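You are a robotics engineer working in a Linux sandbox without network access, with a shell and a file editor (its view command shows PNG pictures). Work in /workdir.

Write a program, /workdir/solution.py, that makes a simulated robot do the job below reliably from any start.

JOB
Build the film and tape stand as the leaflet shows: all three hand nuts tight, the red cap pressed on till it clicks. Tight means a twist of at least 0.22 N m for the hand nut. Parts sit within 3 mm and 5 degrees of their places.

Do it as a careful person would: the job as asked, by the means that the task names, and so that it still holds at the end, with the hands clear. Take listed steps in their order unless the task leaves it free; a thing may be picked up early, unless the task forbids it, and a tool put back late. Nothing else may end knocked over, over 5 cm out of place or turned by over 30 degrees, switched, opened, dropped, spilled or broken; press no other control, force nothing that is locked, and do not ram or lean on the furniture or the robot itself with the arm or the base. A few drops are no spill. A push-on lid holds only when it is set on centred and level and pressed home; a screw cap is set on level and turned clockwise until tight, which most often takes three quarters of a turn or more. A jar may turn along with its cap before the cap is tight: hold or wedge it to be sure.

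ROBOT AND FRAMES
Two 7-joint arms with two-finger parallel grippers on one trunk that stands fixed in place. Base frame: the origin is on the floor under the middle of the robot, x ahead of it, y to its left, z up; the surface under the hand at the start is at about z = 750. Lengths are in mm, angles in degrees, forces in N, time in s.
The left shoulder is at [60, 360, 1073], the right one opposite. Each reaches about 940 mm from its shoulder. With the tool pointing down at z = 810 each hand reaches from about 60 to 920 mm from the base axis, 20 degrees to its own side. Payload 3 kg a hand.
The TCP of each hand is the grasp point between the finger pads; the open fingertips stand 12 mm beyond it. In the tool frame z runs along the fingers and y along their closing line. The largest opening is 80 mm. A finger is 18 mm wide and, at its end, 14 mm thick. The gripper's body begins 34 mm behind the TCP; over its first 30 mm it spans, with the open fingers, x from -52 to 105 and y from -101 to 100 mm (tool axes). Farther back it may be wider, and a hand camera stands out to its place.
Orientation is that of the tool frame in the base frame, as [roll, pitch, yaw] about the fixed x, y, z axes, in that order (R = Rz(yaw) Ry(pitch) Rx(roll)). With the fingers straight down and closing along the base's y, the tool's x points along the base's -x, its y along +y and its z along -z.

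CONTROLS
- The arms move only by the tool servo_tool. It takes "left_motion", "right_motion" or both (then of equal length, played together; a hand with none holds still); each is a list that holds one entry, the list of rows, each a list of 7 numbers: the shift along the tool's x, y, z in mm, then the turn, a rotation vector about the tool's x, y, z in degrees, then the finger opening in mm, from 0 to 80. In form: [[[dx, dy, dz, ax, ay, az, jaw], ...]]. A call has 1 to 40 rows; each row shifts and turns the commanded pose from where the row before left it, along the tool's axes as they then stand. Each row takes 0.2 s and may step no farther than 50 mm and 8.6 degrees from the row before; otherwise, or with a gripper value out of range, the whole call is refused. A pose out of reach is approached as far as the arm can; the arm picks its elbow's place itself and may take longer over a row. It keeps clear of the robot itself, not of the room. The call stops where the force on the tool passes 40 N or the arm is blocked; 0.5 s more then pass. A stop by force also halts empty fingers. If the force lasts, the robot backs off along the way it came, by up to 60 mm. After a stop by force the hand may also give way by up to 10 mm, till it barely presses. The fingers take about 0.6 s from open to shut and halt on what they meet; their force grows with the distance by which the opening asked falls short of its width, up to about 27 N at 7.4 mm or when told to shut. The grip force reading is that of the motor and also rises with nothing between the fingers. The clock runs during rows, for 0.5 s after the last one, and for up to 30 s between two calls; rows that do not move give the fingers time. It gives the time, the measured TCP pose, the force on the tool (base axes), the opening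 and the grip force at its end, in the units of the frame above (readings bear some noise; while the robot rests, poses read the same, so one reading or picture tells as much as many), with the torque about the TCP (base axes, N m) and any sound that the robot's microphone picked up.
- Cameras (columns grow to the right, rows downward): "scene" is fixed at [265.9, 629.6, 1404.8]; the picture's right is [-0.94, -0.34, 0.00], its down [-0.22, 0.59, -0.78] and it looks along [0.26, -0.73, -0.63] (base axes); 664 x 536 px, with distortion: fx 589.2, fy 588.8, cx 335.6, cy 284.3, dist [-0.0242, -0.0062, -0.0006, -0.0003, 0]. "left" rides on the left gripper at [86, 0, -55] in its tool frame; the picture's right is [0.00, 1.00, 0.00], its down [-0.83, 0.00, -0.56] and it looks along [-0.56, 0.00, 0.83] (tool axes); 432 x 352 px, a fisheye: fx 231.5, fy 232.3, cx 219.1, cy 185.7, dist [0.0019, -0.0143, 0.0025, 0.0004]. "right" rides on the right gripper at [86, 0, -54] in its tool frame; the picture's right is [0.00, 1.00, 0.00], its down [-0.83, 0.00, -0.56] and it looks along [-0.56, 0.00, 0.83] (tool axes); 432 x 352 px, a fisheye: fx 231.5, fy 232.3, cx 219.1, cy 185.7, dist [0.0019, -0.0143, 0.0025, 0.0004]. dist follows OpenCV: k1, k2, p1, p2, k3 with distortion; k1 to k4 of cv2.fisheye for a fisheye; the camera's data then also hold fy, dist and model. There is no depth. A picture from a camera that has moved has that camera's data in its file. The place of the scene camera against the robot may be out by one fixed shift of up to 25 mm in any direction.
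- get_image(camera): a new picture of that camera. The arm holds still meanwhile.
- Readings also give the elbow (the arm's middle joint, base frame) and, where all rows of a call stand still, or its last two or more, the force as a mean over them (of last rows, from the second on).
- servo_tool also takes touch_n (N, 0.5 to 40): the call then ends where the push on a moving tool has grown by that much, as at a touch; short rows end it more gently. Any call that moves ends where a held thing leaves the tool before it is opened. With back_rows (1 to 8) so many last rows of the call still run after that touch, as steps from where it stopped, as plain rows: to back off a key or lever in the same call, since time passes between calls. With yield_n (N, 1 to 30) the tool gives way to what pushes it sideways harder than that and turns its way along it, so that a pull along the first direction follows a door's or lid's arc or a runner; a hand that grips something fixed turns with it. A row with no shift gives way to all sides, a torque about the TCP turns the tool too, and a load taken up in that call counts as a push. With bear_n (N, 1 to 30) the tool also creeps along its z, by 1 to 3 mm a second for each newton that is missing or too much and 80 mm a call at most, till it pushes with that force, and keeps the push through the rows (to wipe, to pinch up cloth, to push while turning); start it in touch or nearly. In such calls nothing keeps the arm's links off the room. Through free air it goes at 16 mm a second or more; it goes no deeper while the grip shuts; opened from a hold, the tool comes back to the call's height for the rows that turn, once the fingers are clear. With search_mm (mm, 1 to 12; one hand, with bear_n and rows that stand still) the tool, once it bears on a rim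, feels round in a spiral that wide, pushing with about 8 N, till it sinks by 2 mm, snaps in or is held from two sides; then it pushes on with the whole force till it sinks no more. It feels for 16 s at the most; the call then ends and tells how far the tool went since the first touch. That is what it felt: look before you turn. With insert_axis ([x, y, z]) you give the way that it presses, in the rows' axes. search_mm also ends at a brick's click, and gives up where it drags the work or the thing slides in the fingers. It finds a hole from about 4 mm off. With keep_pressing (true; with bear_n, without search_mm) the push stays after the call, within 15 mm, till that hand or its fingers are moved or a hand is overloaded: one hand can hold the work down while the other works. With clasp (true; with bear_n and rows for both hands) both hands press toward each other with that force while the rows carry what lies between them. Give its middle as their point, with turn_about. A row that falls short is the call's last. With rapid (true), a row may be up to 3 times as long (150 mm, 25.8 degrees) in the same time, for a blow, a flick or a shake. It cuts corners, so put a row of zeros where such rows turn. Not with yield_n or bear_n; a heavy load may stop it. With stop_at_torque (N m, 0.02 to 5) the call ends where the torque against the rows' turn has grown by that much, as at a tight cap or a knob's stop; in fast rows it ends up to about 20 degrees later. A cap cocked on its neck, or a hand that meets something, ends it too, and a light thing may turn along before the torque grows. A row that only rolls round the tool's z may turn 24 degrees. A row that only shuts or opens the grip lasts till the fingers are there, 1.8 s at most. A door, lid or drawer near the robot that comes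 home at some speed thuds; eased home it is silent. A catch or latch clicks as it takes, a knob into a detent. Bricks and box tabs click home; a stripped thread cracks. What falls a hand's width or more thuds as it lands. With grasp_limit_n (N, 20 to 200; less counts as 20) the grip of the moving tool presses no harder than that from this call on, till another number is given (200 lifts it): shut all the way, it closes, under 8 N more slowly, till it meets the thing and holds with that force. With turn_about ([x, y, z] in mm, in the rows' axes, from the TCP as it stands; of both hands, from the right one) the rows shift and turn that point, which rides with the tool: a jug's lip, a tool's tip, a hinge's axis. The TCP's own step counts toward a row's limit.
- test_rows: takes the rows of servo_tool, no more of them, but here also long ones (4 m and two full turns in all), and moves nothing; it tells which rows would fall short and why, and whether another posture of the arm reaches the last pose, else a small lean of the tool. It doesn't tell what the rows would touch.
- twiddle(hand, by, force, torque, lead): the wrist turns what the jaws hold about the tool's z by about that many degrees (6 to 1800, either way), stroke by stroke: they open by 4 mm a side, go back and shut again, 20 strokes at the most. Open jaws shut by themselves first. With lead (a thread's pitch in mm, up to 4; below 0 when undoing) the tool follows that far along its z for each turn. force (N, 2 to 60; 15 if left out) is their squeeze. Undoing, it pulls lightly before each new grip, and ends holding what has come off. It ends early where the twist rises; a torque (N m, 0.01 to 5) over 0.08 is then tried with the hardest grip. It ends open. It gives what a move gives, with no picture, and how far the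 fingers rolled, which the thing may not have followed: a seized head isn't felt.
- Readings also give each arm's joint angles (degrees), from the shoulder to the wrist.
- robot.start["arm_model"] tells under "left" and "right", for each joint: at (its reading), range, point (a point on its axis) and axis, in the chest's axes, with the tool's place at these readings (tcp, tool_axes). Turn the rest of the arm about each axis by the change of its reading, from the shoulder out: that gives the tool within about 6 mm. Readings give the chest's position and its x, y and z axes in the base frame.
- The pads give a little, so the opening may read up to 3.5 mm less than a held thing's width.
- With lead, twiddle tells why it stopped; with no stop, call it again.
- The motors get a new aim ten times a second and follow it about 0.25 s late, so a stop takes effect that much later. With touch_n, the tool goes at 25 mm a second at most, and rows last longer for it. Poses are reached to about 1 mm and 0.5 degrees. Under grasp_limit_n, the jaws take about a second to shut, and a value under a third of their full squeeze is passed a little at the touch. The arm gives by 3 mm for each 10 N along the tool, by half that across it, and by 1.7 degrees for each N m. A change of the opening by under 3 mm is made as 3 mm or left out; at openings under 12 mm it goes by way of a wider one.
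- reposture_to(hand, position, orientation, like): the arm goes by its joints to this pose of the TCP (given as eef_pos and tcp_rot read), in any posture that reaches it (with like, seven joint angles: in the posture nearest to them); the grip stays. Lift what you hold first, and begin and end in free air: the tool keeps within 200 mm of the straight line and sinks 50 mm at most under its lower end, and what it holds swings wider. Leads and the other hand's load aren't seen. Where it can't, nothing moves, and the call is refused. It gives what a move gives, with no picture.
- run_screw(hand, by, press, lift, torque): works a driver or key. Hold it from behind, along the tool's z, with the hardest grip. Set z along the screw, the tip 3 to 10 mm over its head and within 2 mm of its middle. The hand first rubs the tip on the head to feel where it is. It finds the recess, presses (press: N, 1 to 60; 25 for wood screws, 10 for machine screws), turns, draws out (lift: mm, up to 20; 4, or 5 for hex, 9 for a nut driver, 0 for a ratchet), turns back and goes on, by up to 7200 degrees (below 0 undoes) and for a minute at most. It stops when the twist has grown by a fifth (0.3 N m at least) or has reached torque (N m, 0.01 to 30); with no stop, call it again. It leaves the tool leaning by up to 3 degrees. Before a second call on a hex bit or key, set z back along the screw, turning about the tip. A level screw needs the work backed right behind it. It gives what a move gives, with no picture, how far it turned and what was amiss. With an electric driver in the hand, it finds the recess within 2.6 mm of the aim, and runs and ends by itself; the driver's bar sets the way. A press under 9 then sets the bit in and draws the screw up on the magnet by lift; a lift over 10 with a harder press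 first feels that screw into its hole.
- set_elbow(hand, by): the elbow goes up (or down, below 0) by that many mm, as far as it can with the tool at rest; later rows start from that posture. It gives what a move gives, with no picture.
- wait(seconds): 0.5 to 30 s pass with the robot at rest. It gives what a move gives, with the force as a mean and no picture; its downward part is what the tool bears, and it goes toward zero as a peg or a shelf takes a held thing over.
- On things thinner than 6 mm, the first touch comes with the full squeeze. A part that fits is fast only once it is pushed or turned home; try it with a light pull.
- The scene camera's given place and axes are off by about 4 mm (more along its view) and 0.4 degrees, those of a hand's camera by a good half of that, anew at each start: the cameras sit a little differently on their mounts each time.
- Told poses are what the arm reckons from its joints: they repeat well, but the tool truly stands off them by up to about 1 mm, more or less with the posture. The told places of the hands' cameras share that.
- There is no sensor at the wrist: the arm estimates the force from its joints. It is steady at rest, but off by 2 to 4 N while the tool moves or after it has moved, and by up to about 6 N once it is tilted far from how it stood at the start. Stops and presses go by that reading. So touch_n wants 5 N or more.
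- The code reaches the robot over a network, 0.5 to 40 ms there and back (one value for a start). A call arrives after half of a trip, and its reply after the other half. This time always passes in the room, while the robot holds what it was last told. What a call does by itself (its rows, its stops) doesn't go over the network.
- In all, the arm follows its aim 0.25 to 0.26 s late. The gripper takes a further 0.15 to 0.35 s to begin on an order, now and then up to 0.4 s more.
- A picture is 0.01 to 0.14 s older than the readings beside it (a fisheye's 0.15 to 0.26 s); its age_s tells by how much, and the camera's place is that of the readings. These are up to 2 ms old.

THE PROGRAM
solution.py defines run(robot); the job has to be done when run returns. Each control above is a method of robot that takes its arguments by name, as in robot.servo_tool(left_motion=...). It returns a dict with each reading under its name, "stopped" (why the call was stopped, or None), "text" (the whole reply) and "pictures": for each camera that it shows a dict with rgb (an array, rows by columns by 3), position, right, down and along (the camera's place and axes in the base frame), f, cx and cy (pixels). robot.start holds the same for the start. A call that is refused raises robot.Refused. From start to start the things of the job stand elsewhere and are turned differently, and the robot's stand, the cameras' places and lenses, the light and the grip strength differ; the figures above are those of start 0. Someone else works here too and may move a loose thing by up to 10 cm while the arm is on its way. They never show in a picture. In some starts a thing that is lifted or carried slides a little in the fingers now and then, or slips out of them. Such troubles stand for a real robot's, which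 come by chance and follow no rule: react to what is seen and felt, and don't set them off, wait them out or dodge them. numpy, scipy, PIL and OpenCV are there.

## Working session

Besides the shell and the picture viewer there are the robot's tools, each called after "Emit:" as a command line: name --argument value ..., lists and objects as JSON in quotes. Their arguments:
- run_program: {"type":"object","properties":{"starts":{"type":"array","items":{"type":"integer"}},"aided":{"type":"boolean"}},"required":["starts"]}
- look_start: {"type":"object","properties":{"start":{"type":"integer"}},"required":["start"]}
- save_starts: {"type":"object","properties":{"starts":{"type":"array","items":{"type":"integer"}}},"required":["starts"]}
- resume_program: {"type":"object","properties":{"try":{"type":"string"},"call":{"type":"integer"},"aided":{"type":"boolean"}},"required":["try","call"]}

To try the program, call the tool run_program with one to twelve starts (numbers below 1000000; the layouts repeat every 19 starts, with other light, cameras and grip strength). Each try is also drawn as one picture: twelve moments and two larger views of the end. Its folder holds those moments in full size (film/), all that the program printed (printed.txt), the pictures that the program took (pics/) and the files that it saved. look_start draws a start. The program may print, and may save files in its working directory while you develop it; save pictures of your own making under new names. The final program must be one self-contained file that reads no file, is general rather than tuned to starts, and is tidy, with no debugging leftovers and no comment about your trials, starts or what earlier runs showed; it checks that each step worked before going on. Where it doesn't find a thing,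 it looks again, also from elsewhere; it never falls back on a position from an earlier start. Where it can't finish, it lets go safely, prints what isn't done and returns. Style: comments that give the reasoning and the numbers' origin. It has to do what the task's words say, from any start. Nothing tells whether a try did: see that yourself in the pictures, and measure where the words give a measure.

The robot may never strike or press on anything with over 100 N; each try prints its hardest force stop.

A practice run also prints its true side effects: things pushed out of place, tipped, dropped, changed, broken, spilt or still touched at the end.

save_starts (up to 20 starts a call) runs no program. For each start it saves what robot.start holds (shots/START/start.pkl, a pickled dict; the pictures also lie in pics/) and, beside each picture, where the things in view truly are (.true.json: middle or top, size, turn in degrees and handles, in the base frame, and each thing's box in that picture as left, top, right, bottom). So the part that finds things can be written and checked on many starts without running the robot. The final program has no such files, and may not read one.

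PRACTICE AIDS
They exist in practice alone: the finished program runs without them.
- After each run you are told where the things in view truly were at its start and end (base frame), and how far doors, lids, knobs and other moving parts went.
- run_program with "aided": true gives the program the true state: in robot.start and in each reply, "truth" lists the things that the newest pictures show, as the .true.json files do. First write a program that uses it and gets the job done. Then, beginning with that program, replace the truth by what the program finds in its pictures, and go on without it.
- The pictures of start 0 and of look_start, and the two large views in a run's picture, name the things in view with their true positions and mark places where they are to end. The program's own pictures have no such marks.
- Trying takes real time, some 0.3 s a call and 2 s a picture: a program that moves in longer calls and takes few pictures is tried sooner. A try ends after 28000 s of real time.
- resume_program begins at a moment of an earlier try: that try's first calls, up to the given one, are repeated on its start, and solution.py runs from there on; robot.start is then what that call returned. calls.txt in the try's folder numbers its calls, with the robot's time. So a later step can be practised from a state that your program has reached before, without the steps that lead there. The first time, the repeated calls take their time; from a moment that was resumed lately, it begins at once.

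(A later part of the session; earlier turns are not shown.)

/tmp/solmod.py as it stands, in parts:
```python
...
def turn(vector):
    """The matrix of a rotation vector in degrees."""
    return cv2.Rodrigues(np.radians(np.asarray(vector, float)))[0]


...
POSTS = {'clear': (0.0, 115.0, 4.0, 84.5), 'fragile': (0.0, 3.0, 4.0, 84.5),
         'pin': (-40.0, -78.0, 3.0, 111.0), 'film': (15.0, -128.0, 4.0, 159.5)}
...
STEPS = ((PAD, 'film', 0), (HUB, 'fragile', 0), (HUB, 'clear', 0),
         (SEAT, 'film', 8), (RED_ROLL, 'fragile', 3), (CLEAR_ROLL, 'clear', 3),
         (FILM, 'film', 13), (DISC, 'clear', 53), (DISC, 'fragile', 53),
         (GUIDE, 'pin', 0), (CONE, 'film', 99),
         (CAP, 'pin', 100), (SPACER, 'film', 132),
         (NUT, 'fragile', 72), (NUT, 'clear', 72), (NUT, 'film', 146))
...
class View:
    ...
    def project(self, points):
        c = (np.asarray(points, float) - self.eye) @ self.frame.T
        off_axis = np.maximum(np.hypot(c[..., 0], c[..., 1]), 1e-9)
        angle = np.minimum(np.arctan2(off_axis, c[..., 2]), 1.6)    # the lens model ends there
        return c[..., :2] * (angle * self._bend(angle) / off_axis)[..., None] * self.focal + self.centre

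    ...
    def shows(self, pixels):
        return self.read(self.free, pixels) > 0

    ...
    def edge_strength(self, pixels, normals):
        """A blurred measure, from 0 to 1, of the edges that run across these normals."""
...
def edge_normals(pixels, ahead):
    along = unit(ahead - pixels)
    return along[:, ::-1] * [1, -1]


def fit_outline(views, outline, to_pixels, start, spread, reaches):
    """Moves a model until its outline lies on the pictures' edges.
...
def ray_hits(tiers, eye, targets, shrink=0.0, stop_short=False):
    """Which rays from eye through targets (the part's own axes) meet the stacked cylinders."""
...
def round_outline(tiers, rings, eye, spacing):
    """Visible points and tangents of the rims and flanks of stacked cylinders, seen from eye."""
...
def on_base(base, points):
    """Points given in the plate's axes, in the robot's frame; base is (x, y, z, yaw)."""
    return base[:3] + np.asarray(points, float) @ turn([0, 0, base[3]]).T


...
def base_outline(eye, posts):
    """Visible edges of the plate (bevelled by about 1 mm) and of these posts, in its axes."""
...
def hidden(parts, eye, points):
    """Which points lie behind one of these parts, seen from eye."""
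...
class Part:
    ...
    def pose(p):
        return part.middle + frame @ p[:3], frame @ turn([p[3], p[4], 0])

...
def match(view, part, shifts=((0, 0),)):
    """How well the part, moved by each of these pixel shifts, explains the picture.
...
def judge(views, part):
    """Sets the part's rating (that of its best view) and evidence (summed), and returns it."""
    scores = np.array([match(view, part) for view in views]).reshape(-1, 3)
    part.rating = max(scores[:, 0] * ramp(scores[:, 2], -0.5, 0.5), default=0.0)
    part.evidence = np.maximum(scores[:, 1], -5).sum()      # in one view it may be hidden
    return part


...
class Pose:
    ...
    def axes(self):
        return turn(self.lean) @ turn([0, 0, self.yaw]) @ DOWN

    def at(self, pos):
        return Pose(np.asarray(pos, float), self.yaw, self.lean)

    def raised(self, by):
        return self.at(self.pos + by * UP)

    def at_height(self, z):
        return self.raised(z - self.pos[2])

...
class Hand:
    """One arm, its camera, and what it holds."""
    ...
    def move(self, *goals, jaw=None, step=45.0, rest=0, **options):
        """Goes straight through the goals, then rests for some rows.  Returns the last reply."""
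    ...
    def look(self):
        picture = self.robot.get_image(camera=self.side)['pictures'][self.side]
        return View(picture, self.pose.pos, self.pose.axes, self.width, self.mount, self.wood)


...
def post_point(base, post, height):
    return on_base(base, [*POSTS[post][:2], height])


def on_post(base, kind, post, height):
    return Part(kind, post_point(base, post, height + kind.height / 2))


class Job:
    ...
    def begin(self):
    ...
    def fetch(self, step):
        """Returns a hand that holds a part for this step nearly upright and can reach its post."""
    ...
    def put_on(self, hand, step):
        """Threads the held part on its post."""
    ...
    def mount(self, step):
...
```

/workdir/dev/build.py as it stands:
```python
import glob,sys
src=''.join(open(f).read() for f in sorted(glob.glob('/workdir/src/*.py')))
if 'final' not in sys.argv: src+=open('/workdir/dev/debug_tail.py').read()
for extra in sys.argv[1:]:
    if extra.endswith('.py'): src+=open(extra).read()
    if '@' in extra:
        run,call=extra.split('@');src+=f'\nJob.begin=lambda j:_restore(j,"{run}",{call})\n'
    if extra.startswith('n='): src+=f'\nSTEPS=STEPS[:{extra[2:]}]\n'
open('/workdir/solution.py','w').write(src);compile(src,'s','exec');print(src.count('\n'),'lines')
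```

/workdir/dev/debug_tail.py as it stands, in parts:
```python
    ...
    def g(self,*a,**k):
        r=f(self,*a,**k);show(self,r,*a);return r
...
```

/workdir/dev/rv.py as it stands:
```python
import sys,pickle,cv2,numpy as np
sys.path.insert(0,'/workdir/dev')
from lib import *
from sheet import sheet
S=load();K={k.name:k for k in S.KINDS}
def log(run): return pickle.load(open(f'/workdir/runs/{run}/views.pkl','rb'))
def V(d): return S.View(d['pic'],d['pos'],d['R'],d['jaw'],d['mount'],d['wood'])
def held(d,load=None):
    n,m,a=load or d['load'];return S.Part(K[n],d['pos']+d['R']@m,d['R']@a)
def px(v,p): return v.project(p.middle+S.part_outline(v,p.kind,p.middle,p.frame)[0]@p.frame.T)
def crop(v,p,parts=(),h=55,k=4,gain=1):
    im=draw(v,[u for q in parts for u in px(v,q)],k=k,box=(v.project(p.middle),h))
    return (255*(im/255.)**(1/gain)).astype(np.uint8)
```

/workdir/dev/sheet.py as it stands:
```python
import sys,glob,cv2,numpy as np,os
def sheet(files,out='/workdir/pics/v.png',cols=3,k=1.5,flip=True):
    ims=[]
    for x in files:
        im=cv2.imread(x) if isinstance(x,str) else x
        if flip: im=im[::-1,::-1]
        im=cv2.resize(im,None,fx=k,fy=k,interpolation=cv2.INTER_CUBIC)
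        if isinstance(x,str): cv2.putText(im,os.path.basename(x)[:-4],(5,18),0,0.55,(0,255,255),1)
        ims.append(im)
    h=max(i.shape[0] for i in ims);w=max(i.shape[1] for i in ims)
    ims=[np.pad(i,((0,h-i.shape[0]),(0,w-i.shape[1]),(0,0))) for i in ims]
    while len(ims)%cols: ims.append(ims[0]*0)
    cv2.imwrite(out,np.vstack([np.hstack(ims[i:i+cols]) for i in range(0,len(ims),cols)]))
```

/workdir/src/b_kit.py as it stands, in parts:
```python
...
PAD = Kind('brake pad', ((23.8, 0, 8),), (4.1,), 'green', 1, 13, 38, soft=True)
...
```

```bash
cd /workdir
cat > /tmp/trk.py <<'E'
from rv import *
import re,itertools,time
from solmod import *
def stand_outline(eye, mounted, screens):
    """Visible edges of the plate, the posts and the mounted parts, all in the plate's axes."""
    bodies=[(((r,0,h),),(),np.array([x,y,0.])) for x,y,r,h in POSTS.values()]+[(p.kind.tiers,p.kind.rings,p.foot) for p in mounted]
    groups=[base_outline(eye,())]
    for tiers,rings,foot in bodies:
        pts,tan=round_outline(tiers,rings,eye-foot,4.0);groups.append((pts+foot,tan))
    owner=np.concatenate([np.full(len(g[0]),k-1) for k,g in enumerate(groups)])
    points,tangents=map(np.vstack,zip(*groups))
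    seen=np.ones(len(points),bool)
    for k,(tiers,_,foot) in enumerate(bodies):
        seen&=(owner==k)|~ray_hits(tiers,eye-foot,points-foot,shrink=0.2,stop_short=True)
    return points[seen],tangents[seen],owner[seen]
def track(view,base,steps,screens,post=None):
    mounted=[Part(k,np.array([*POSTS[p][:2],h+k.height/2])) for k,p,h in steps]
    def outline(view,p,only=None):
        pts,tan,own=stand_outline((view.eye-p[:3])@turn([0,0,p[3]]),mounted,screens)
        seen=~hidden(screens,view.eye,on_base(p,pts))
        if only is not None: seen&=own==only
        return pts[seen],tan[seen]
    pts,tan=outline(view,base)
    w=on_base(base,pts);n=edge_normals(view.project(w),view.project(on_base(base,pts+.2*tan)))
    line=np.arange(-15,15.1,1.5);sh=np.array([(x,y,0) for x in line for y in line])
    pix=view.project(w+sh[:,None]);sc=((view.edge_strength(pix,n)-.2)*view.shows(pix)).sum(1)
    start=base+[*sh[sc.argmax()],0]
    tp=lambda view,p,points:view.project(on_base(p,points))
    p,sup=fit_outline([view],outline,tp,start,(2,2,1,.7),(4,2.5,1.5,1.5))
    q=p
    if post:
        k=list(POSTS).index(post)
        q,sup2=fit_outline([view],lambda v,p:outline(v,p,k),tp,p,(.7,.7,.01,.001),(2,1.5))
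    return p,sup[0],q
def events(run):
    L=log(run);step=0;out=[];last=None;ld=None
    for line in open(f'/workdir/runs/{run}/printed.txt'):
        m=re.match(r'STEP (\d+)',line)
        if m: step=int(m[1]);ld=None
        m=re.match(r'  load v(\d+) foot=\[(.*?)\] ax=\[(.*?)\]',line)
        if m: ld=(int(m[1]),np.array(m[2].split(),float))
        m=re.match(r'  base v(\d+) \[(.*)\]',line)
        if m:
            i=int(m[1]);last=dict(i=i,d=L[i],step=step,old=np.array(m[2].split(),float),foot=ld[1] if ld and ld[0]==i else None);out.append(last)
        m=re.match(r'    [lr] t=\d+ c\d+ jaw \[(.*?)\]',line)
        if m and last and last['foot'] is not None and 'end' not in last and last['step']==step: last['end']=np.array(m[1].split(),float)
    return out
if __name__=='__main__':
  for run in sys.argv[1:]:
    base=None
    for e in events(run):
        d=e['d'];v=V(d);st=STEPS[e['step']];steps=STEPS[:e['step']+(d['load'] is None)]
        base=d['base'] if base is None else base
        t=time.time();base,sup,q=track(v,base,steps,[held(d)] if d['load'] else [],st[1])
        s=f"{e['step']:2} v{e['i']} {d['side'][0]} {st[0].name[:10]:10} old{e['old'].round(1)} new{base.round(1)} sup{sup[0]:.2f} {sup[1]}"
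        if 'end' in e:
            true=(e['end']+d['R']@e['foot'])[:2];R=d['R'][:2,:2]
            s+='  err(tool) '+' '.join(str(((post_point(b,st[1],0)[:2]-true)@R).round(1)) for b in (e['old'],base,q))
        if 'end' in e or run.endswith('28') and e['step']>12: print(s)
E
dev/py /tmp/trk.py 019_start28 019_start25 018_start10 019_start29
```

```text
 0 v23 r brake pad  old[ 5.229e+02 -8.840e+01  7.661e+02  1.000e-01] new[522.7 -88.1 766.3  -0. ] sup0.83 339  err(tool) [-0.5 -1.4] [-0.5 -0.9] [-0.5 -0.2]
 1 v27 l tape hub   old[ 5.231e+02 -9.070e+01  7.660e+02  1.000e-01] new[523.1 -90.9 766.1   0. ] sup0.90 431  err(tool) [-0.   0.9] [0.  0.7] [0.  0.7]
 2 v31 l tape hub   old[ 5.235e+02 -9.120e+01  7.660e+02  1.000e-01] new[ 5.238e+02 -9.130e+01  7.658e+02  1.000e-01] sup0.83 454  err(tool) [-0.7 -0.2] [-0.8 -0.4] [-0.8 -0.4]
 3 v35 r film seat  old[ 5.229e+02 -8.810e+01  7.661e+02  2.000e-01] new[ 5.229e+02 -8.810e+01  7.659e+02  2.000e-01] sup0.78 983  err(tool) [-0.3 -0.2] [-0.2 -0.2] [-0.2 -0.2]
 4 v39 l red tape r old[ 5.234e+02 -9.120e+01  7.660e+02  1.000e-01] new[ 5.234e+02 -9.130e+01  7.658e+02  2.000e-01] sup0.79 569  err(tool) [ 1.5 -0.2] [ 1.4 -0.3] [ 1.4 -0.3]
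 5 v43 l clear tape old[ 5.237e+02 -9.080e+01  7.659e+02  1.000e-01] new[ 5.234e+02 -9.110e+01  7.656e+02  2.000e-01] sup0.87 335  err(tool) [ 1.3 -0. ] [ 1.5 -0.5] [ 1.5 -0.5]
 6 v47 r black film old[ 5.224e+02 -8.800e+01  7.660e+02  2.000e-01] new[ 5.226e+02 -8.800e+01  7.659e+02 -1.000e-01] sup0.79 948  err(tool) [ 0.9 -0.1] [ 1.4 -0.2] [ 1.4 -0.3]
 7 v52 r cover disc old[ 5.233e+02 -8.810e+01  7.660e+02  2.000e-01] new[ 5.241e+02 -8.820e+01  7.661e+02  2.000e-01] sup0.73 553  err(tool) [ 0.5 -0.3] [-0.3 -0.7] [-0.3 -0.7]
 8 v56 r cover disc old[ 5.237e+02 -8.800e+01  7.660e+02  2.000e-01] new[523.9 -88.5 766.6  -0. ] sup0.66 409  err(tool) [ 0.3 -0.4] [-0.2 -0.4] [-0.2 -0.4]
 9 v69 r film guide old[ 5.231e+02 -8.780e+01  7.660e+02  1.000e-01] new[ 5.231e+02 -8.800e+01  7.667e+02  1.000e-01] sup0.80 844  err(tool) [-0.1  1.4] [-0.2  1.2] [-0.2  1.1]
10 v73 r film cone  old[ 5.230e+02 -8.740e+01  7.659e+02  2.000e-01] new[523.  -87.8 766.5   0. ] sup0.78 932  err(tool) [-0.9  1. ] [-0.7  0.4] [-0.7  0.4]
11 v77 r pin cap    old[ 5.231e+02 -8.730e+01  7.660e+02  2.000e-01] new[ 5.232e+02 -8.880e+01  7.664e+02 -1.000e-01] sup0.68 838  err(tool) [-4.3 -1.1] [-4.5  0.2] [-4.6  0.3]
12 v81 r brass spac old[ 5.228e+02 -8.800e+01  7.660e+02  1.000e-01] new[522.8 -87.9 766.7   0. ] sup0.72 978  err(tool) [-1.8 -0.5] [-1.6 -0.4] [-1.6 -0.2]
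13 v85 l hand nut   old[ 5.232e+02 -9.110e+01  7.659e+02  1.000e-01] new[523.1 -91.4 766.6   0. ] sup0.78 722  err(tool) [-0.  -0.5] [ 0.2 -0.8] [ 0.3 -0.3]
13 v86 l hand nut   old[ 5.232e+02 -9.110e+01  7.659e+02 -1.000e-01] new[ 5.234e+02 -9.080e+01  7.660e+02 -1.000e-01] sup0.75 737
14 v89 l hand nut   old[523.8 -90.7 765.9   0. ] new[524.  -90.6 765.9   0. ] sup0.77 658
14 v90 l hand nut   old[ 5.250e+02 -9.070e+01  7.659e+02 -4.000e-01] new[ 5.252e+02 -8.270e+01  7.659e+02 -4.000e-01] sup0.75 704  err(tool) [ 3.6 -0.3] [ 9.5 -5.7] [ 9.7 -5.6]
14 v91 l hand nut   old[ 5.252e+02 -9.080e+01  7.659e+02 -5.000e-01] new[ 5.253e+02 -8.190e+01  7.658e+02 -5.000e-01] sup0.71 682
15 v104 r hand nut   old[ 5.237e+02 -8.790e+01  7.660e+02 -2.000e-01] new[ 5.241e+02 -7.990e+01  7.659e+02 -4.000e-01] sup0.66 991
15 v105 r hand nut   old[ 5.239e+02 -8.790e+01  7.660e+02 -3.000e-01] new[ 5.241e+02 -7.960e+01  7.660e+02 -4.000e-01] sup0.66 991
15 v106 r hand nut   old[ 5.24e+02 -8.79e+01  7.66e+02 -3.00e-01] new[ 5.242e+02 -7.950e+01  7.661e+02 -4.000e-01] sup0.68 984  err(tool) [ 6.  -5.4] [  7.2 -13.7] [  7.1 -13.8]
15 v107 r hand nut   old[ 5.243e+02 -8.790e+01  7.659e+02 -3.000e-01] new[ 5.244e+02 -7.830e+01  7.661e+02 -4.000e-01] sup0.60 696
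 0 v21 r brake pad  old[524.1  59.5 765.9  -0. ] new[524.   59.7 765.9  -0. ] sup0.93 479  err(tool) [-0.2  0. ] [-0.2  0.3] [-0.2  0.4]
 1 v25 l tape hub   old[5.233e+02 5.910e+01 7.660e+02 3.000e-01] new[5.233e+02 5.930e+01 7.659e+02 3.000e-01] sup0.89 428  err(tool) [ 0.2 -0.6] [ 0.1 -0.4] [ 0.1 -0.4]
 2 v29 l tape hub   old[5.242e+02 5.910e+01 7.661e+02 4.000e-01] new[5.244e+02 5.950e+01 7.660e+02 4.000e-01] sup0.83 495  err(tool) [ 0.4 -0.7] [-0.  -0.4] [-0.  -0.4]
 3 v33 r film seat  old[524.3  58.8 765.9  -0. ] new[ 5.244e+02  5.900e+01  7.657e+02 -1.000e-01] sup0.78 779  err(tool) [ 0.1 -1.3] [ 0.  -1.1] [-0.  -0.2]
 4 v37 l red tape r old[5.236e+02 5.910e+01 7.662e+02 2.000e-01] new[5.238e+02 5.970e+01 7.656e+02 1.000e-01] sup0.82 413  err(tool) [-0.  -0.5] [ 0.6 -0.2] [ 0.6 -0.2]
 5 v41 l clear tape old[5.242e+02 5.970e+01 7.662e+02 1.000e-01] new[5.243e+02 5.970e+01 7.657e+02 1.000e-01] sup0.84 216  err(tool) [-0.5 -0.1] [-0.5  0.1] [-0.5  0.1]
 6 v45 r black film old[524.4  59.4 765.9  -0. ] new[ 5.243e+02  5.980e+01  7.658e+02 -1.000e-01] sup0.90 939  err(tool) [-0.7  0.3] [-0.4  0.7] [-0.5  0.5]
 7 v49 r cover disc old[ 5.243e+02  5.960e+01  7.659e+02 -1.000e-01] new[ 5.24e+02  6.03e+01  7.66e+02 -2.00e-01] sup0.87 615  err(tool) [-0.  -0.3] [0.4 0.3] [0.4 0.3]
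 8 v53 r cover disc old[ 5.244e+02  5.940e+01  7.659e+02 -1.000e-01] new[ 5.243e+02  5.970e+01  7.660e+02 -2.000e-01] sup0.88 397  err(tool) [-0.7 -0. ] [-0.4 -0. ] [-0.4 -0. ]
 9 v57 r film guide old[524.6  59.6 765.9  -0. ] new[ 5.243e+02  5.950e+01  7.663e+02 -3.000e-01] sup0.81 906  err(tool) [-0.9 -0.7] [-0.2 -0.7] [-0.3 -0.7]
10 v61 r film cone  old[ 5.247e+02  5.950e+01  7.659e+02 -1.000e-01] new[ 5.246e+02  5.950e+01  7.664e+02 -2.000e-01] sup0.81 923  err(tool) [-1.3  0.6] [-0.9  0.5] [-0.9  0.5]
11 v69 l pin cap    old[5.234e+02 5.920e+01 7.661e+02 3.000e-01] new[ 5.231e+02  5.920e+01  7.661e+02 -1.000e-01] sup0.75 810  err(tool) [ 2.1 -0.4] [ 1.2 -0.7] [ 1.1 -0.2]
12 v73 l brass spac old[5.238e+02 5.920e+01 7.661e+02 3.000e-01] new[ 5.234e+02  5.920e+01  7.660e+02 -1.000e-01] sup0.78 965  err(tool) [ 2.5 -0.7] [ 1.2 -0.5] [ 1.2 -0.3]
13 v77 l hand nut   old[5.239e+02 5.940e+01 7.660e+02 3.000e-01] new[524.1  59.7 765.7   0. ] sup0.76 626  err(tool) [ 0.6 -0.3] [ 0.9 -0.3] [ 0.9 -0.2]
14 v81 l hand nut   old[5.242e+02 5.930e+01 7.660e+02 3.000e-01] new[5.241e+02 5.980e+01 7.662e+02 2.000e-01] sup0.79 687  err(tool) [-0.6 -0.7] [-0.9 -0.2] [-0.6  0.1]
15 v85 r hand nut   old[5.240e+02 5.950e+01 7.658e+02 1.000e-01] new[523.7  59.5 766.2  -0. ] sup0.80 1008  err(tool) [-1.5  0.1] [-0.9  0. ] [-1.1  0.1]
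 0 v2 r brake pad  old[ 5.209e+02 -4.100e+01  7.660e+02  2.000e-01] new[ 5.213e+02 -4.090e+01  7.660e+02 -3.000e-01] sup0.78 446  err(tool) [ 0.3 -0.3] [-0.3  0.1] [-0.2  0.3]
 1 v6 l tape hub   old[522.1 -39.8 766.   -0. ] new[ 5.221e+02 -3.960e+01  7.657e+02 -1.000e-01] sup0.85 431  err(tool) [0.3 0.2] [0.2 0.3] [0.2 0.3]
 2 v10 l tape hub   old[522.1 -40.  765.9  -0. ] new[522.4 -39.9 765.5  -0. ] sup0.85 493  err(tool) [0.1 0.7] [-0.2  0.7] [-0.2  0.7]
 3 v14 r film seat  old[521.4 -41.1 766.    0. ] new[ 5.218e+02 -4.100e+01  7.653e+02 -1.000e-01] sup0.75 669  err(tool) [-0.5 -0.4] [-0.5 -0.3] [-0.5 -0.6]
 4 v18 l red tape r old[ 5.223e+02 -4.010e+01  7.657e+02  2.000e-01] new[ 5.227e+02 -3.990e+01  7.649e+02  2.000e-01] sup0.82 807  err(tool) [0.2 0.6] [-0.2  0.6] [-0.2  0.6]
 5 v22 l clear tape old[522.7 -40.  765.7  -0. ] new[ 5.231e+02 -4.040e+01  7.650e+02  1.000e-01] sup0.87 503  err(tool) [-0.4 -0.2] [-0.4 -0.7] [-0.4 -0.7]
 6 v26 r black film old[ 5.209e+02 -4.110e+01  7.660e+02  1.000e-01] new[ 5.209e+02 -4.100e+01  7.652e+02  1.000e-01] sup0.85 946  err(tool) [ 0.4 -1.1] [ 0.4 -1. ] [ 0.4 -1.2]
 7 v30 r cover disc old[ 5.216e+02 -4.120e+01  7.660e+02  1.000e-01] new[ 5.217e+02 -4.140e+01  7.663e+02  2.000e-01] sup0.78 596  err(tool) [ 0.2 -0.5] [ 0.2 -0.7] [ 0.2 -0.7]
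 8 v34 r cover disc old[521.9 -41.6 766.1  -0. ] new[ 5.222e+02 -4.120e+01  7.669e+02 -1.000e-01] sup0.82 404  err(tool) [-0.4 -0.8] [-0.1 -0.3] [-0.1 -0.3]
 9 v38 r film guide old[ 5.215e+02 -4.130e+01  7.661e+02  1.000e-01] new[ 5.214e+02 -4.130e+01  7.669e+02  1.000e-01] sup0.69 920  err(tool) [ 1.1 -1.6] [ 1.3 -1.6] [ 1.3 -1.5]
10 v42 r film cone  old[ 5.212e+02 -4.120e+01  7.661e+02  1.000e-01] new[ 5.212e+02 -4.090e+01  7.665e+02  1.000e-01] sup0.77 910  err(tool) [0.5 0. ] [0.6 0.4] [0.6 0.2]
11 v46 l pin cap    old[ 5.226e+02 -4.040e+01  7.657e+02 -1.000e-01] new[ 5.227e+02 -4.010e+01  7.657e+02 -2.000e-01] sup0.80 835  err(tool) [0.8 0.5] [0.7 0.1] [ 0.7 -0.1]
12 v50 l brass spac old[522.7 -40.6 765.7  -0. ] new[ 5.228e+02 -4.050e+01  7.654e+02 -3.000e-01] sup0.87 759  err(tool) [2.  0.7] [1.6 0.3] [ 1.5 -0.1]
13 v54 l hand nut   old[522.5 -40.8 765.8   0. ] new[ 5.227e+02 -4.060e+01  7.658e+02 -2.000e-01] sup0.77 745  err(tool) [-6.5  1.1] [-6.2  1.1] [-6.1  0.8]
14 v58 r hand nut   old[ 5.204e+02 -4.220e+01  7.660e+02  3.000e-01] new[520.1 -42.5 765.8  -0. ] sup0.65 683  err(tool) [-4.7  0.5] [-4.9  0.1] [-4.7  0.3]
15 v68 l hand nut   old[520.8 -41.3 765.8   0. ] new[520.9 -41.5 765.8   0. ] sup0.79 1068  err(tool) [-5.6  5.1] [-5.8  4.9] [-5.9  5.2]
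 0 v29 r brake pad  old[ 5.209e+02 -4.100e+01  7.658e+02 -2.000e-01] new[ 5.221e+02 -4.120e+01  7.655e+02 -3.000e-01] sup0.81 448  err(tool) [ 0.3 -0.3] [ 1.4 -0.5] [ 1.2 -0.4]
 1 v33 l tape hub   old[ 5.235e+02 -4.000e+01  7.660e+02  2.000e-01] new[ 5.236e+02 -4.020e+01  7.659e+02  1.000e-01] sup0.73 426  err(tool) [-0.6 -0.5] [-0.6 -0.7] [-0.6 -0.7]
 2 v37 l tape hub   old[ 5.239e+02 -4.010e+01  7.661e+02  2.000e-01] new[ 5.238e+02 -3.990e+01  7.659e+02  2.000e-01] sup0.80 479  err(tool) [0.3 0.7] [0.3 0.9] [0.3 0.9]
 3 v41 r film seat  old[ 5.225e+02 -4.090e+01  7.658e+02 -3.000e-01] new[ 5.223e+02 -4.070e+01  7.659e+02 -2.000e-01] sup0.69 693  err(tool) [-0.2  0.5] [-0.1  0.6] [-0.1  0. ]
 4 v45 l red tape r old[ 5.236e+02 -4.050e+01  7.659e+02  2.000e-01] new[ 5.233e+02 -3.990e+01  7.653e+02 -2.000e-01] sup0.76 799  err(tool) [ 0.6 -0.1] [0.5 0.6] [0.5 0.6]
 5 v49 l clear tape old[ 5.245e+02 -4.020e+01  7.659e+02  2.000e-01] new[ 5.246e+02 -4.000e+01  7.654e+02  2.000e-01] sup0.84 497  err(tool) [-0.3  0.5] [-0.6  0.5] [-0.6  0.5]
 6 v53 r black film old[ 5.221e+02 -4.100e+01  7.657e+02 -2.000e-01] new[ 5.222e+02 -4.100e+01  7.654e+02 -2.000e-01] sup0.89 948  err(tool) [-0.6 -1. ] [-0.6 -0.9] [-0.6 -1.1]
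 7 v57 r cover disc old[ 5.220e+02 -4.110e+01  7.657e+02 -1.000e-01] new[ 5.225e+02 -4.140e+01  7.655e+02 -2.000e-01] sup0.86 626  err(tool) [ 0.1 -0.9] [-0.7 -1. ] [-0.7 -1. ]
 8 v61 r cover disc old[ 5.223e+02 -4.140e+01  7.657e+02 -7.000e-01] new[ 5.223e+02 -4.060e+01  7.654e+02 -7.000e-01] sup0.85 428  err(tool) [-1.1 -0.3] [-0.5  0.1] [-0.5  0.1]
 9 v65 r film guide old[ 5.216e+02 -4.100e+01  7.657e+02 -1.000e-01] new[ 5.215e+02 -4.070e+01  7.655e+02 -2.000e-01] sup0.71 924  err(tool) [ 0.  -1.2] [ 0.4 -0.9] [ 0.2 -0.8]
```

```bash
cd /workdir && cat > /tmp/x2.py <<'E'
def build(self):
    self.begin()
    self.mount(STEPS[2])
    step=(PAD,'clear',53);hand=self.fetch(step);self.put_on(hand,step)
    hand.move(jaw=56,rest=3);hand.load=None
    ref=hand.aim;top=hand.base[2]+84.5;X=ref.axes[:,0];Y=ref.axes[:,1]
    def regrip():
        hand.move(ref.at_height(hand.base[2]+53+13.5),step=5,rest=2);hand.move(jaw=0,grasp_limit_n=20)
        p=hand.pose.pos.copy();hand.move(hand.aim.at_height(top+13.5+4),step=5,rest=1);return p
    def probe(p,dx,dy):
        hand.move(ref.at(p+dx*X+dy*Y).at_height(top+13.5+3),rest=1)
        hand.move(hand.aim.raised(-7),step=1,touch_n=5)
        e=(hand.pose.pos-p)@ref.axes
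        print('PROBE',dx,dy,'actual',e[:2].round(2),'foot',round(hand.pose.pos[2]-(p[2]-hand.base[2]-53)-top,2),hand.force[2],hand.width)
    p=regrip()
    for dx in (-3,-2,-1.3,-.7,0,.7,1.3,2,3):
        probe(p,dx,0);hand.move(hand.aim.raised(3))
    for dy in (-2,-1,1,2):
        probe(p,0,dy);hand.move(hand.aim.raised(3))
    for dx in (0,.6,-.6,1.1,-1.1,1.6,-1.6,2.2,-2.2):
        probe(p,dx,0)
        hand.move(jaw=50,rest=5);v=hand.look()
        r=judge([v],on_post(hand.base,*step)).rating;print('RELEASE',round(r,2))
        if r<.6: break
        hand.move(jaw=56);p=regrip()
Job.build=build
E
python3 dev/build.py 016_start10@39 /tmp/x2.py
```

```text
1487 lines
```

Emit:
resume_program --try "016_start10" --call 39

```text
start 10: the program ran to its end; ended at 178 s after 77 calls; force stops 0; side effects: stand pad is still touched; picture: runs/020_start10/film.png
truly, at the start (base frame, mm): tape hub middle [477.0, 210.0, 782.0], turned -89.0 degrees; clear tape roll middle [706.0, 355.0, 780.0], turned -149.0 degrees; cover disc middle [513.0, -285.0, 765.0], turned -90.0 degrees; tape hub middle [529.0, 355.0, 782.0], turned -19.0 degrees; red tape roll middle [646.0, 205.0, 780.0], turned -89.0 degrees; cover disc middle [514.0, -447.0, 765.0], turned 108.0 degrees; brake pad middle [763.0, -410.0, 758.0], turned -83.0 degrees; film seat middle [633.0, -345.0, 766.0], turned -90.0 degrees; black film roll middle [658.0, -432.0, 806.0], turned -90.0 degrees; film cone middle [623.0, -258.0, 772.0], turned -90.0 degrees; brass spacer middle [669.0, 117.0, 763.0], turned -147.0 degrees; film guide middle [713.0, -340.0, 806.0], turned -90.0 degrees; pin cap middle [647.0, -124.0, 764.0], turned -104.0 degrees; hand nut middle [717.0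, 28.0, 764.0], turned 180.0 degrees; hand nut middle [643.0, 45.0, 764.0], turned 26.0 degrees; hand nut middle [708.0, -45.0, 764.0], turned -40.0 degrees
truly, at the end (base frame, mm): tape hub middle [477.0, 210.0, 782.0], turned -89.0 degrees; clear tape roll middle [706.0, 355.0, 780.0], turned -149.0 degrees; cover disc middle [513.0, -285.0, 765.0], turned -90.0 degrees; tape hub middle [522.0, 75.0, 792.0], turned -57.0 degrees; red tape roll middle [646.0, 205.0, 780.0], turned -89.0 degrees; cover disc middle [514.0, -447.0, 765.0], turned 108.0 degrees; brake pad middle [526.0, 87.0, 842.0], turned 24.0 degrees; film seat middle [633.0, -345.0, 766.0], turned -90.0 degrees; black film roll middle [658.0, -432.0, 806.0], turned -90.0 degrees; film cone middle [623.0, -258.0, 772.0], turned -90.0 degrees; brass spacer middle [669.0, 117.0, 763.0], turned -147.0 degrees; film guide middle [713.0, -340.0, 806.0], turned -90.0 degrees; pin cap middle [647.0, -124.0, 764.0], turned -104.0 degrees; hand nut middle [717.0, 28.0, 764.0], turned 180.0 degrees; hand nut middle [643.0, 45.0, 764.0], turned 26.0 degrees; hand nut middle [708.0, -45.0, 764.0], turned -40.0 degrees
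19.5  76.6 867.2] y151 F[ 0.1 -0.4  1.5] w37.2 g17.1 ose now lies on the row's line, as far along as the tool got 
PROBE -2 0 actual [-1.7  0.2] foot 3.2 1.5 37.2
    r t=142 c81 touch [519.5  76.5 867.4] y151 F[ 0.  -0.3  0.8] w37.2 g17.3 ose now lies on the row's line, as far along as the tool got 
PROBE -1.3 0 actual [-1.7  0.2] foot 3.4 0.8 37.2
    r t=145 c84 touch [520.3  75.4 866.5] y152 F[-0.3  0.8  1.7] w37.2 g17.5 ose now lies on the row's line, as far along as the tool got 
PROBE -0.7 0 actual [-0.4  0.8] foot 2.5 1.7 37.2
    r t=148 c87 touch [520.7  75.5 866.7] y151 F[-1.   0.8  1.5] w37.2 g17.3 ose now lies on the row's line, as far along as the tool got 
PROBE 0 0 actual [-0.1  0.5] foot 2.7 1.5 37.2
    r t=152 c90 touch [521.8  75.2 867. ] y151 F[-0.4  1.4  1.1] w37.2 g16.9 ose now lies on the row's line, as far along as the tool got 
PROBE 0.7 0 actual [1.  0.3] foot 3.0 1.1 37.2
    r t=155 c93 touch [521.6  75.  866.8] y151 F[0.7 1.1 1.2] w37.2 g17.3 ose now lies on the row's line, as far along as the tool got 
PROBE 1.3 0 actual [0.9 0.6] foot 2.8 1.2 37.2
    r t=158 c96 touch [523.2  75.  867.5] y152 F[0.1 0.8 1.2] w37.2 g17.1 ose now lies on the row's line, as far along as the tool got 
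PROBE 2 0 actual [ 2.3 -0.2] foot 3.5 1.2 37.2
    r t=160 c99 touch [523.8  74.3 867.3] y151 F[0.5 1.  1.2] w37.2 g17.2 ose now lies on the row's line, as far along as the tool got 
PROBE 3 0 actual [3.2 0.1] foot 3.3 1.2 37.2
    r t=164 c102 touch [521.6  77.9 867.3] y151 F[0.7 0.2 1.6] w37.2 g17.8 ose now lies on the row's line, as far along as the tool got 
PROBE 0 -2 actual [-0.5 -2. ] foot 3.3 1.6 37.2
    r t=166 c105 touch [521.7  76.5 867.2] y151 F[0.1 0.6 1.1] w37.2 g17.0 ose now lies on the row's line, as far along as the tool got 
PROBE 0 -1 actual [ 0.3 -0.8] foot 3.2 1.1 37.2
    r t=170 c108 touch [520.4  74.1 867.3] y151 F[0.6 1.4 1.6] w37.2 g16.8 ose now lies on the row's line, as far along as the tool got 
PROBE 0 1 actual [0.3 1.9] foot 3.3 1.6 37.2
    r t=172 c111 touch [519.8  73.6 867.2] y152 F[0.6 0.9 1.2] w37.2 g17.5 ose now lies on the row's line, as far along as the tool got 
PROBE 0 2 actual [0.  2.6] foot 3.2 1.2 37.2
    r t=176 c114 touch [520.6  76.3 867. ] y151 F[0.2 0.8 1.7] w37.2 g17.1 ose now lies on the row's line, as far along as the tool got 
PROBE 0 0 actual [-0.6 -0.1] foot 3.0 1.7 37.2
    r t=178 c115 jaw [520.6  76.3 867. ] y151 F[0.1 0.7 1.8] w50.2 g0.1  
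RELEASE 0.12
END t 177.5 calls 116 pics 8 cpu 4
```

```bash
cd /workdir; grep -E "PROBE|RELEASE|Error|rror" runs/020_start10/printed.txt
```

```text
PROBE -3 0 actual [-3.1 -0.2] foot 3.4 2.0 37.2
PROBE -2 0 actual [-1.7  0.2] foot 3.2 1.5 37.2
PROBE -1.3 0 actual [-1.7  0.2] foot 3.4 0.8 37.2
PROBE -0.7 0 actual [-0.4  0.8] foot 2.5 1.7 37.2
PROBE 0 0 actual [-0.1  0.5] foot 2.7 1.5 37.2
PROBE 0.7 0 actual [1.  0.3] foot 3.0 1.1 37.2
PROBE 1.3 0 actual [0.9 0.6] foot 2.8 1.2 37.2
PROBE 2 0 actual [ 2.3 -0.2] foot 3.5 1.2 37.2
PROBE 3 0 actual [3.2 0.1] foot 3.3 1.2 37.2
PROBE 0 -2 actual [-0.5 -2. ] foot 3.3 1.6 37.2
PROBE 0 -1 actual [ 0.3 -0.8] foot 3.2 1.1 37.2
PROBE 0 1 actual [0.3 1.9] foot 3.3 1.6 37.2
PROBE 0 2 actual [0.  2.6] foot 3.2 1.2 37.2
PROBE 0 0 actual [-0.6 -0.1] foot 3.0 1.7 37.2
RELEASE 0.12
```

```bash
cd /workdir && cat > /tmp/x2.py <<'E'
def build(self):
    self.begin()
    self.mount(STEPS[2])
    step=(PAD,'clear',53);hand=self.fetch(step);self.put_on(hand,step)
    hand.move(jaw=56,rest=3);hand.load=None
    ref=hand.aim;top=hand.base[2]+84.5;X=ref.axes[:,0];Y=ref.axes[:,1]
    def regrip():
        hand.move(ref.at_height(hand.base[2]+53+13.5),step=5,rest=2);hand.move(jaw=0,grasp_limit_n=20)
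        p=hand.pose.pos.copy();hand.move(hand.aim.at_height(top+13.5+4),step=5,rest=1);return p
    def foot(p): return round(hand.pose.pos[2]-(p[2]-hand.base[2]-53)-top,2)
    def probe(p,dx,dy):
        hand.move(ref.at(p+dx*X+dy*Y).at_height(top+13.5+6),rest=1)
        hand.move(hand.aim.raised(-9),step=1,touch_n=5)
        e=(hand.pose.pos-p)@ref.axes
        print('PROBE',dx,dy,'actual',e[:2].round(2),'foot',foot(p),hand.force[2],hand.width)
    p=regrip()
    for dx,dy in ((-.3,.6),(.3,.6),(-.3,0),(-1,.6),(-.3,1.3),(1,.6),(-.3,-.5),(-1.7,.6)):
        probe(p,dx,dy)
        for jaw,dz in ((0,1),(40,.3),(43,.3),(46,.3),(46,3),(46,9)):
            r=hand.move(hand.aim.raised(-dz),jaw=jaw,step=1,rest=4)
            print('  EASE',jaw,((hand.pose.pos-p)@ref.axes)[:2].round(1),foot(p),hand.force,hand.width,r['right_gripper_force'],(r['stopped'] or '')[:60])
        hand.look()
        hand.move(jaw=52,rest=5);v=hand.look()
        r=judge([v],on_post(hand.base,*step)).rating;print('RELEASE',round(r,2))
        if r<.6: break
        hand.move(jaw=56);p=regrip()
Job.build=build
Hand.move=_mv
E
python3 dev/build.py 016_start10@39 /tmp/x2.py
```

```text
1489 lines
```

Emit:
resume_program --try "016_start10" --call 39

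```text
start 10: the program ran to its end; ended at 145 s after 45 calls; force stops 0; side effects: none; picture: runs/021_start10/film.png
truly, at the start (base frame, mm): tape hub middle [477.0, 210.0, 782.0], turned -89.0 degrees; clear tape roll middle [706.0, 355.0, 780.0], turned -149.0 degrees; cover disc middle [513.0, -285.0, 765.0], turned -90.0 degrees; tape hub middle [529.0, 355.0, 782.0], turned -19.0 degrees; red tape roll middle [646.0, 205.0, 780.0], turned -89.0 degrees; cover disc middle [514.0, -447.0, 765.0], turned 108.0 degrees; brake pad middle [763.0, -410.0, 758.0], turned -83.0 degrees; film seat middle [633.0, -345.0, 766.0], turned -90.0 degrees; black film roll middle [658.0, -432.0, 806.0], turned -90.0 degrees; film cone middle [623.0, -258.0, 772.0], turned -90.0 degrees; brass spacer middle [669.0, 117.0, 763.0], turned -147.0 degrees; film guide middle [713.0, -340.0, 806.0], turned -90.0 degrees; pin cap middle [647.0, -124.0, 764.0], turned -104.0 degrees; hand nut middle [717.0, 28.0, 764.0], turned 180.0 degrees; hand nut middle [643.0, 45.0, 764.0], turned 26.0 degrees; hand nut middle [708.0, -45.0, 764.0], turned -40.0 degrees
truly, at the end (base frame, mm): tape hub middle [477.0, 210.0, 782.0], turned -89.0 degrees; clear tape roll middle [706.0, 355.0, 780.0], turned -149.0 degrees; cover disc middle [513.0, -285.0, 765.0], turned -90.0 degrees; tape hub middle [520.0, 74.0, 792.0], turned -57.0 degrees; red tape roll middle [646.0, 205.0, 780.0], turned -89.0 degrees; cover disc middle [514.0, -447.0, 765.0], turned 108.0 degrees; brake pad middle [520.0, 74.0, 823.0], turned -81.0 degrees; film seat middle [633.0, -345.0, 766.0], turned -90.0 degrees; black film roll middle [658.0, -432.0, 806.0], turned -90.0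 degrees; film cone middle [623.0, -258.0, 772.0], turned -90.0 degrees; brass spacer middle [669.0, 117.0, 763.0], turned -147.0 degrees; film guide middle [713.0, -340.0, 806.0], turned -90.0 degrees; pin cap middle [647.0, -124.0, 764.0], turned -104.0 degrees; hand nut middle [717.0, 28.0, 764.0], turned 180.0 degrees; hand nut middle [643.0, 45.0, 764.0], turned 26.0 degrees; hand nut middle [708.0, -45.0, 764.0], turned -40.0 degrees
STEP 0 tape hub clear t=0 c39 cpu=1 resume@39
  grip v0 left tape hub m=[528.4 355.5 781.9] ax=[0. 0.] r=0.00 tcp=[528.4 355.5 809.4] yaw=-4 lean=[ 0. -0.] spare=331
  load v1 foot=[ 1.   0.5 54.3] ax=[-0.4 -0.1] r=1.03
  load v2 foot=[ 0.9  0.3 54.6] ax=[-0.3 -0.1] r=1.03
  base v2 [522.2 -40.  766.   -0.1]
  base v3 [522.6 -40.3 766.1  -0.1]
RISE -0.46893833139642993
  grip v4 right brake pad m=[ 762.4 -411.2  757.7] ax=[10.1  0.3] r=0.00 tcp=[ 764.  -411.1  766.6] yaw=146 lean=[-0.3 10.2] spare=55
  load v5 foot=[ 0.1  1.1 13.6] ax=[0.  0.1] r=0.69
  load v6 foot=[ 0.   1.  13.6] ax=[-0.1  0.2] r=0.62
  base v6 [521.5 -41.7 766.   -0. ]
PROBE -0.3 0.6 actual [-0.1  0.7] foot -1.6 1.2 0.0
  EASE 0 [-0.1  0.7] -1.6 [0.3 1.  3.7] 0.0 18.9 
  EASE 40 [-0.3  0.6] -2.5 [0.6 1.5 0.8] 40.0 0.0 
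  EASE 43 [-0.3  0.6] -3.4 [0.8 1.7 0.9] 42.9 0.1 
  EASE 46 [-0.3  0.6] -3.4 [0.5 1.5 1. ] 46.0 0.0 
  EASE 46 [ 0.  -0.2] -5.8 [0.1 1.3 0.8] 46.0 0.0 
  EASE 46 [ 0.3 -0. ] -15.6 [-0.7  2.1  1. ] 46.0 0.1 
RELEASE 0.51
END t 0 calls 84 pics 9 cpu 5
```

```bash
cd /workdir; grep -E "PROBE|RELEASE|EASE|rror" runs/021_start10/printed.txt
```

```text
PROBE -0.3 0.6 actual [-0.1  0.7] foot -1.6 1.2 0.0
  EASE 0 [-0.1  0.7] -1.6 [0.3 1.  3.7] 0.0 18.9 
  EASE 40 [-0.3  0.6] -2.5 [0.6 1.5 0.8] 40.0 0.0 
  EASE 43 [-0.3  0.6] -3.4 [0.8 1.7 0.9] 42.9 0.1 
  EASE 46 [-0.3  0.6] -3.4 [0.5 1.5 1. ] 46.0 0.0 
  EASE 46 [ 0.  -0.2] -5.8 [0.1 1.3 0.8] 46.0 0.0 
  EASE 46 [ 0.3 -0. ] -15.6 [-0.7  2.1  1. ] 46.0 0.1 
RELEASE 0.51
```

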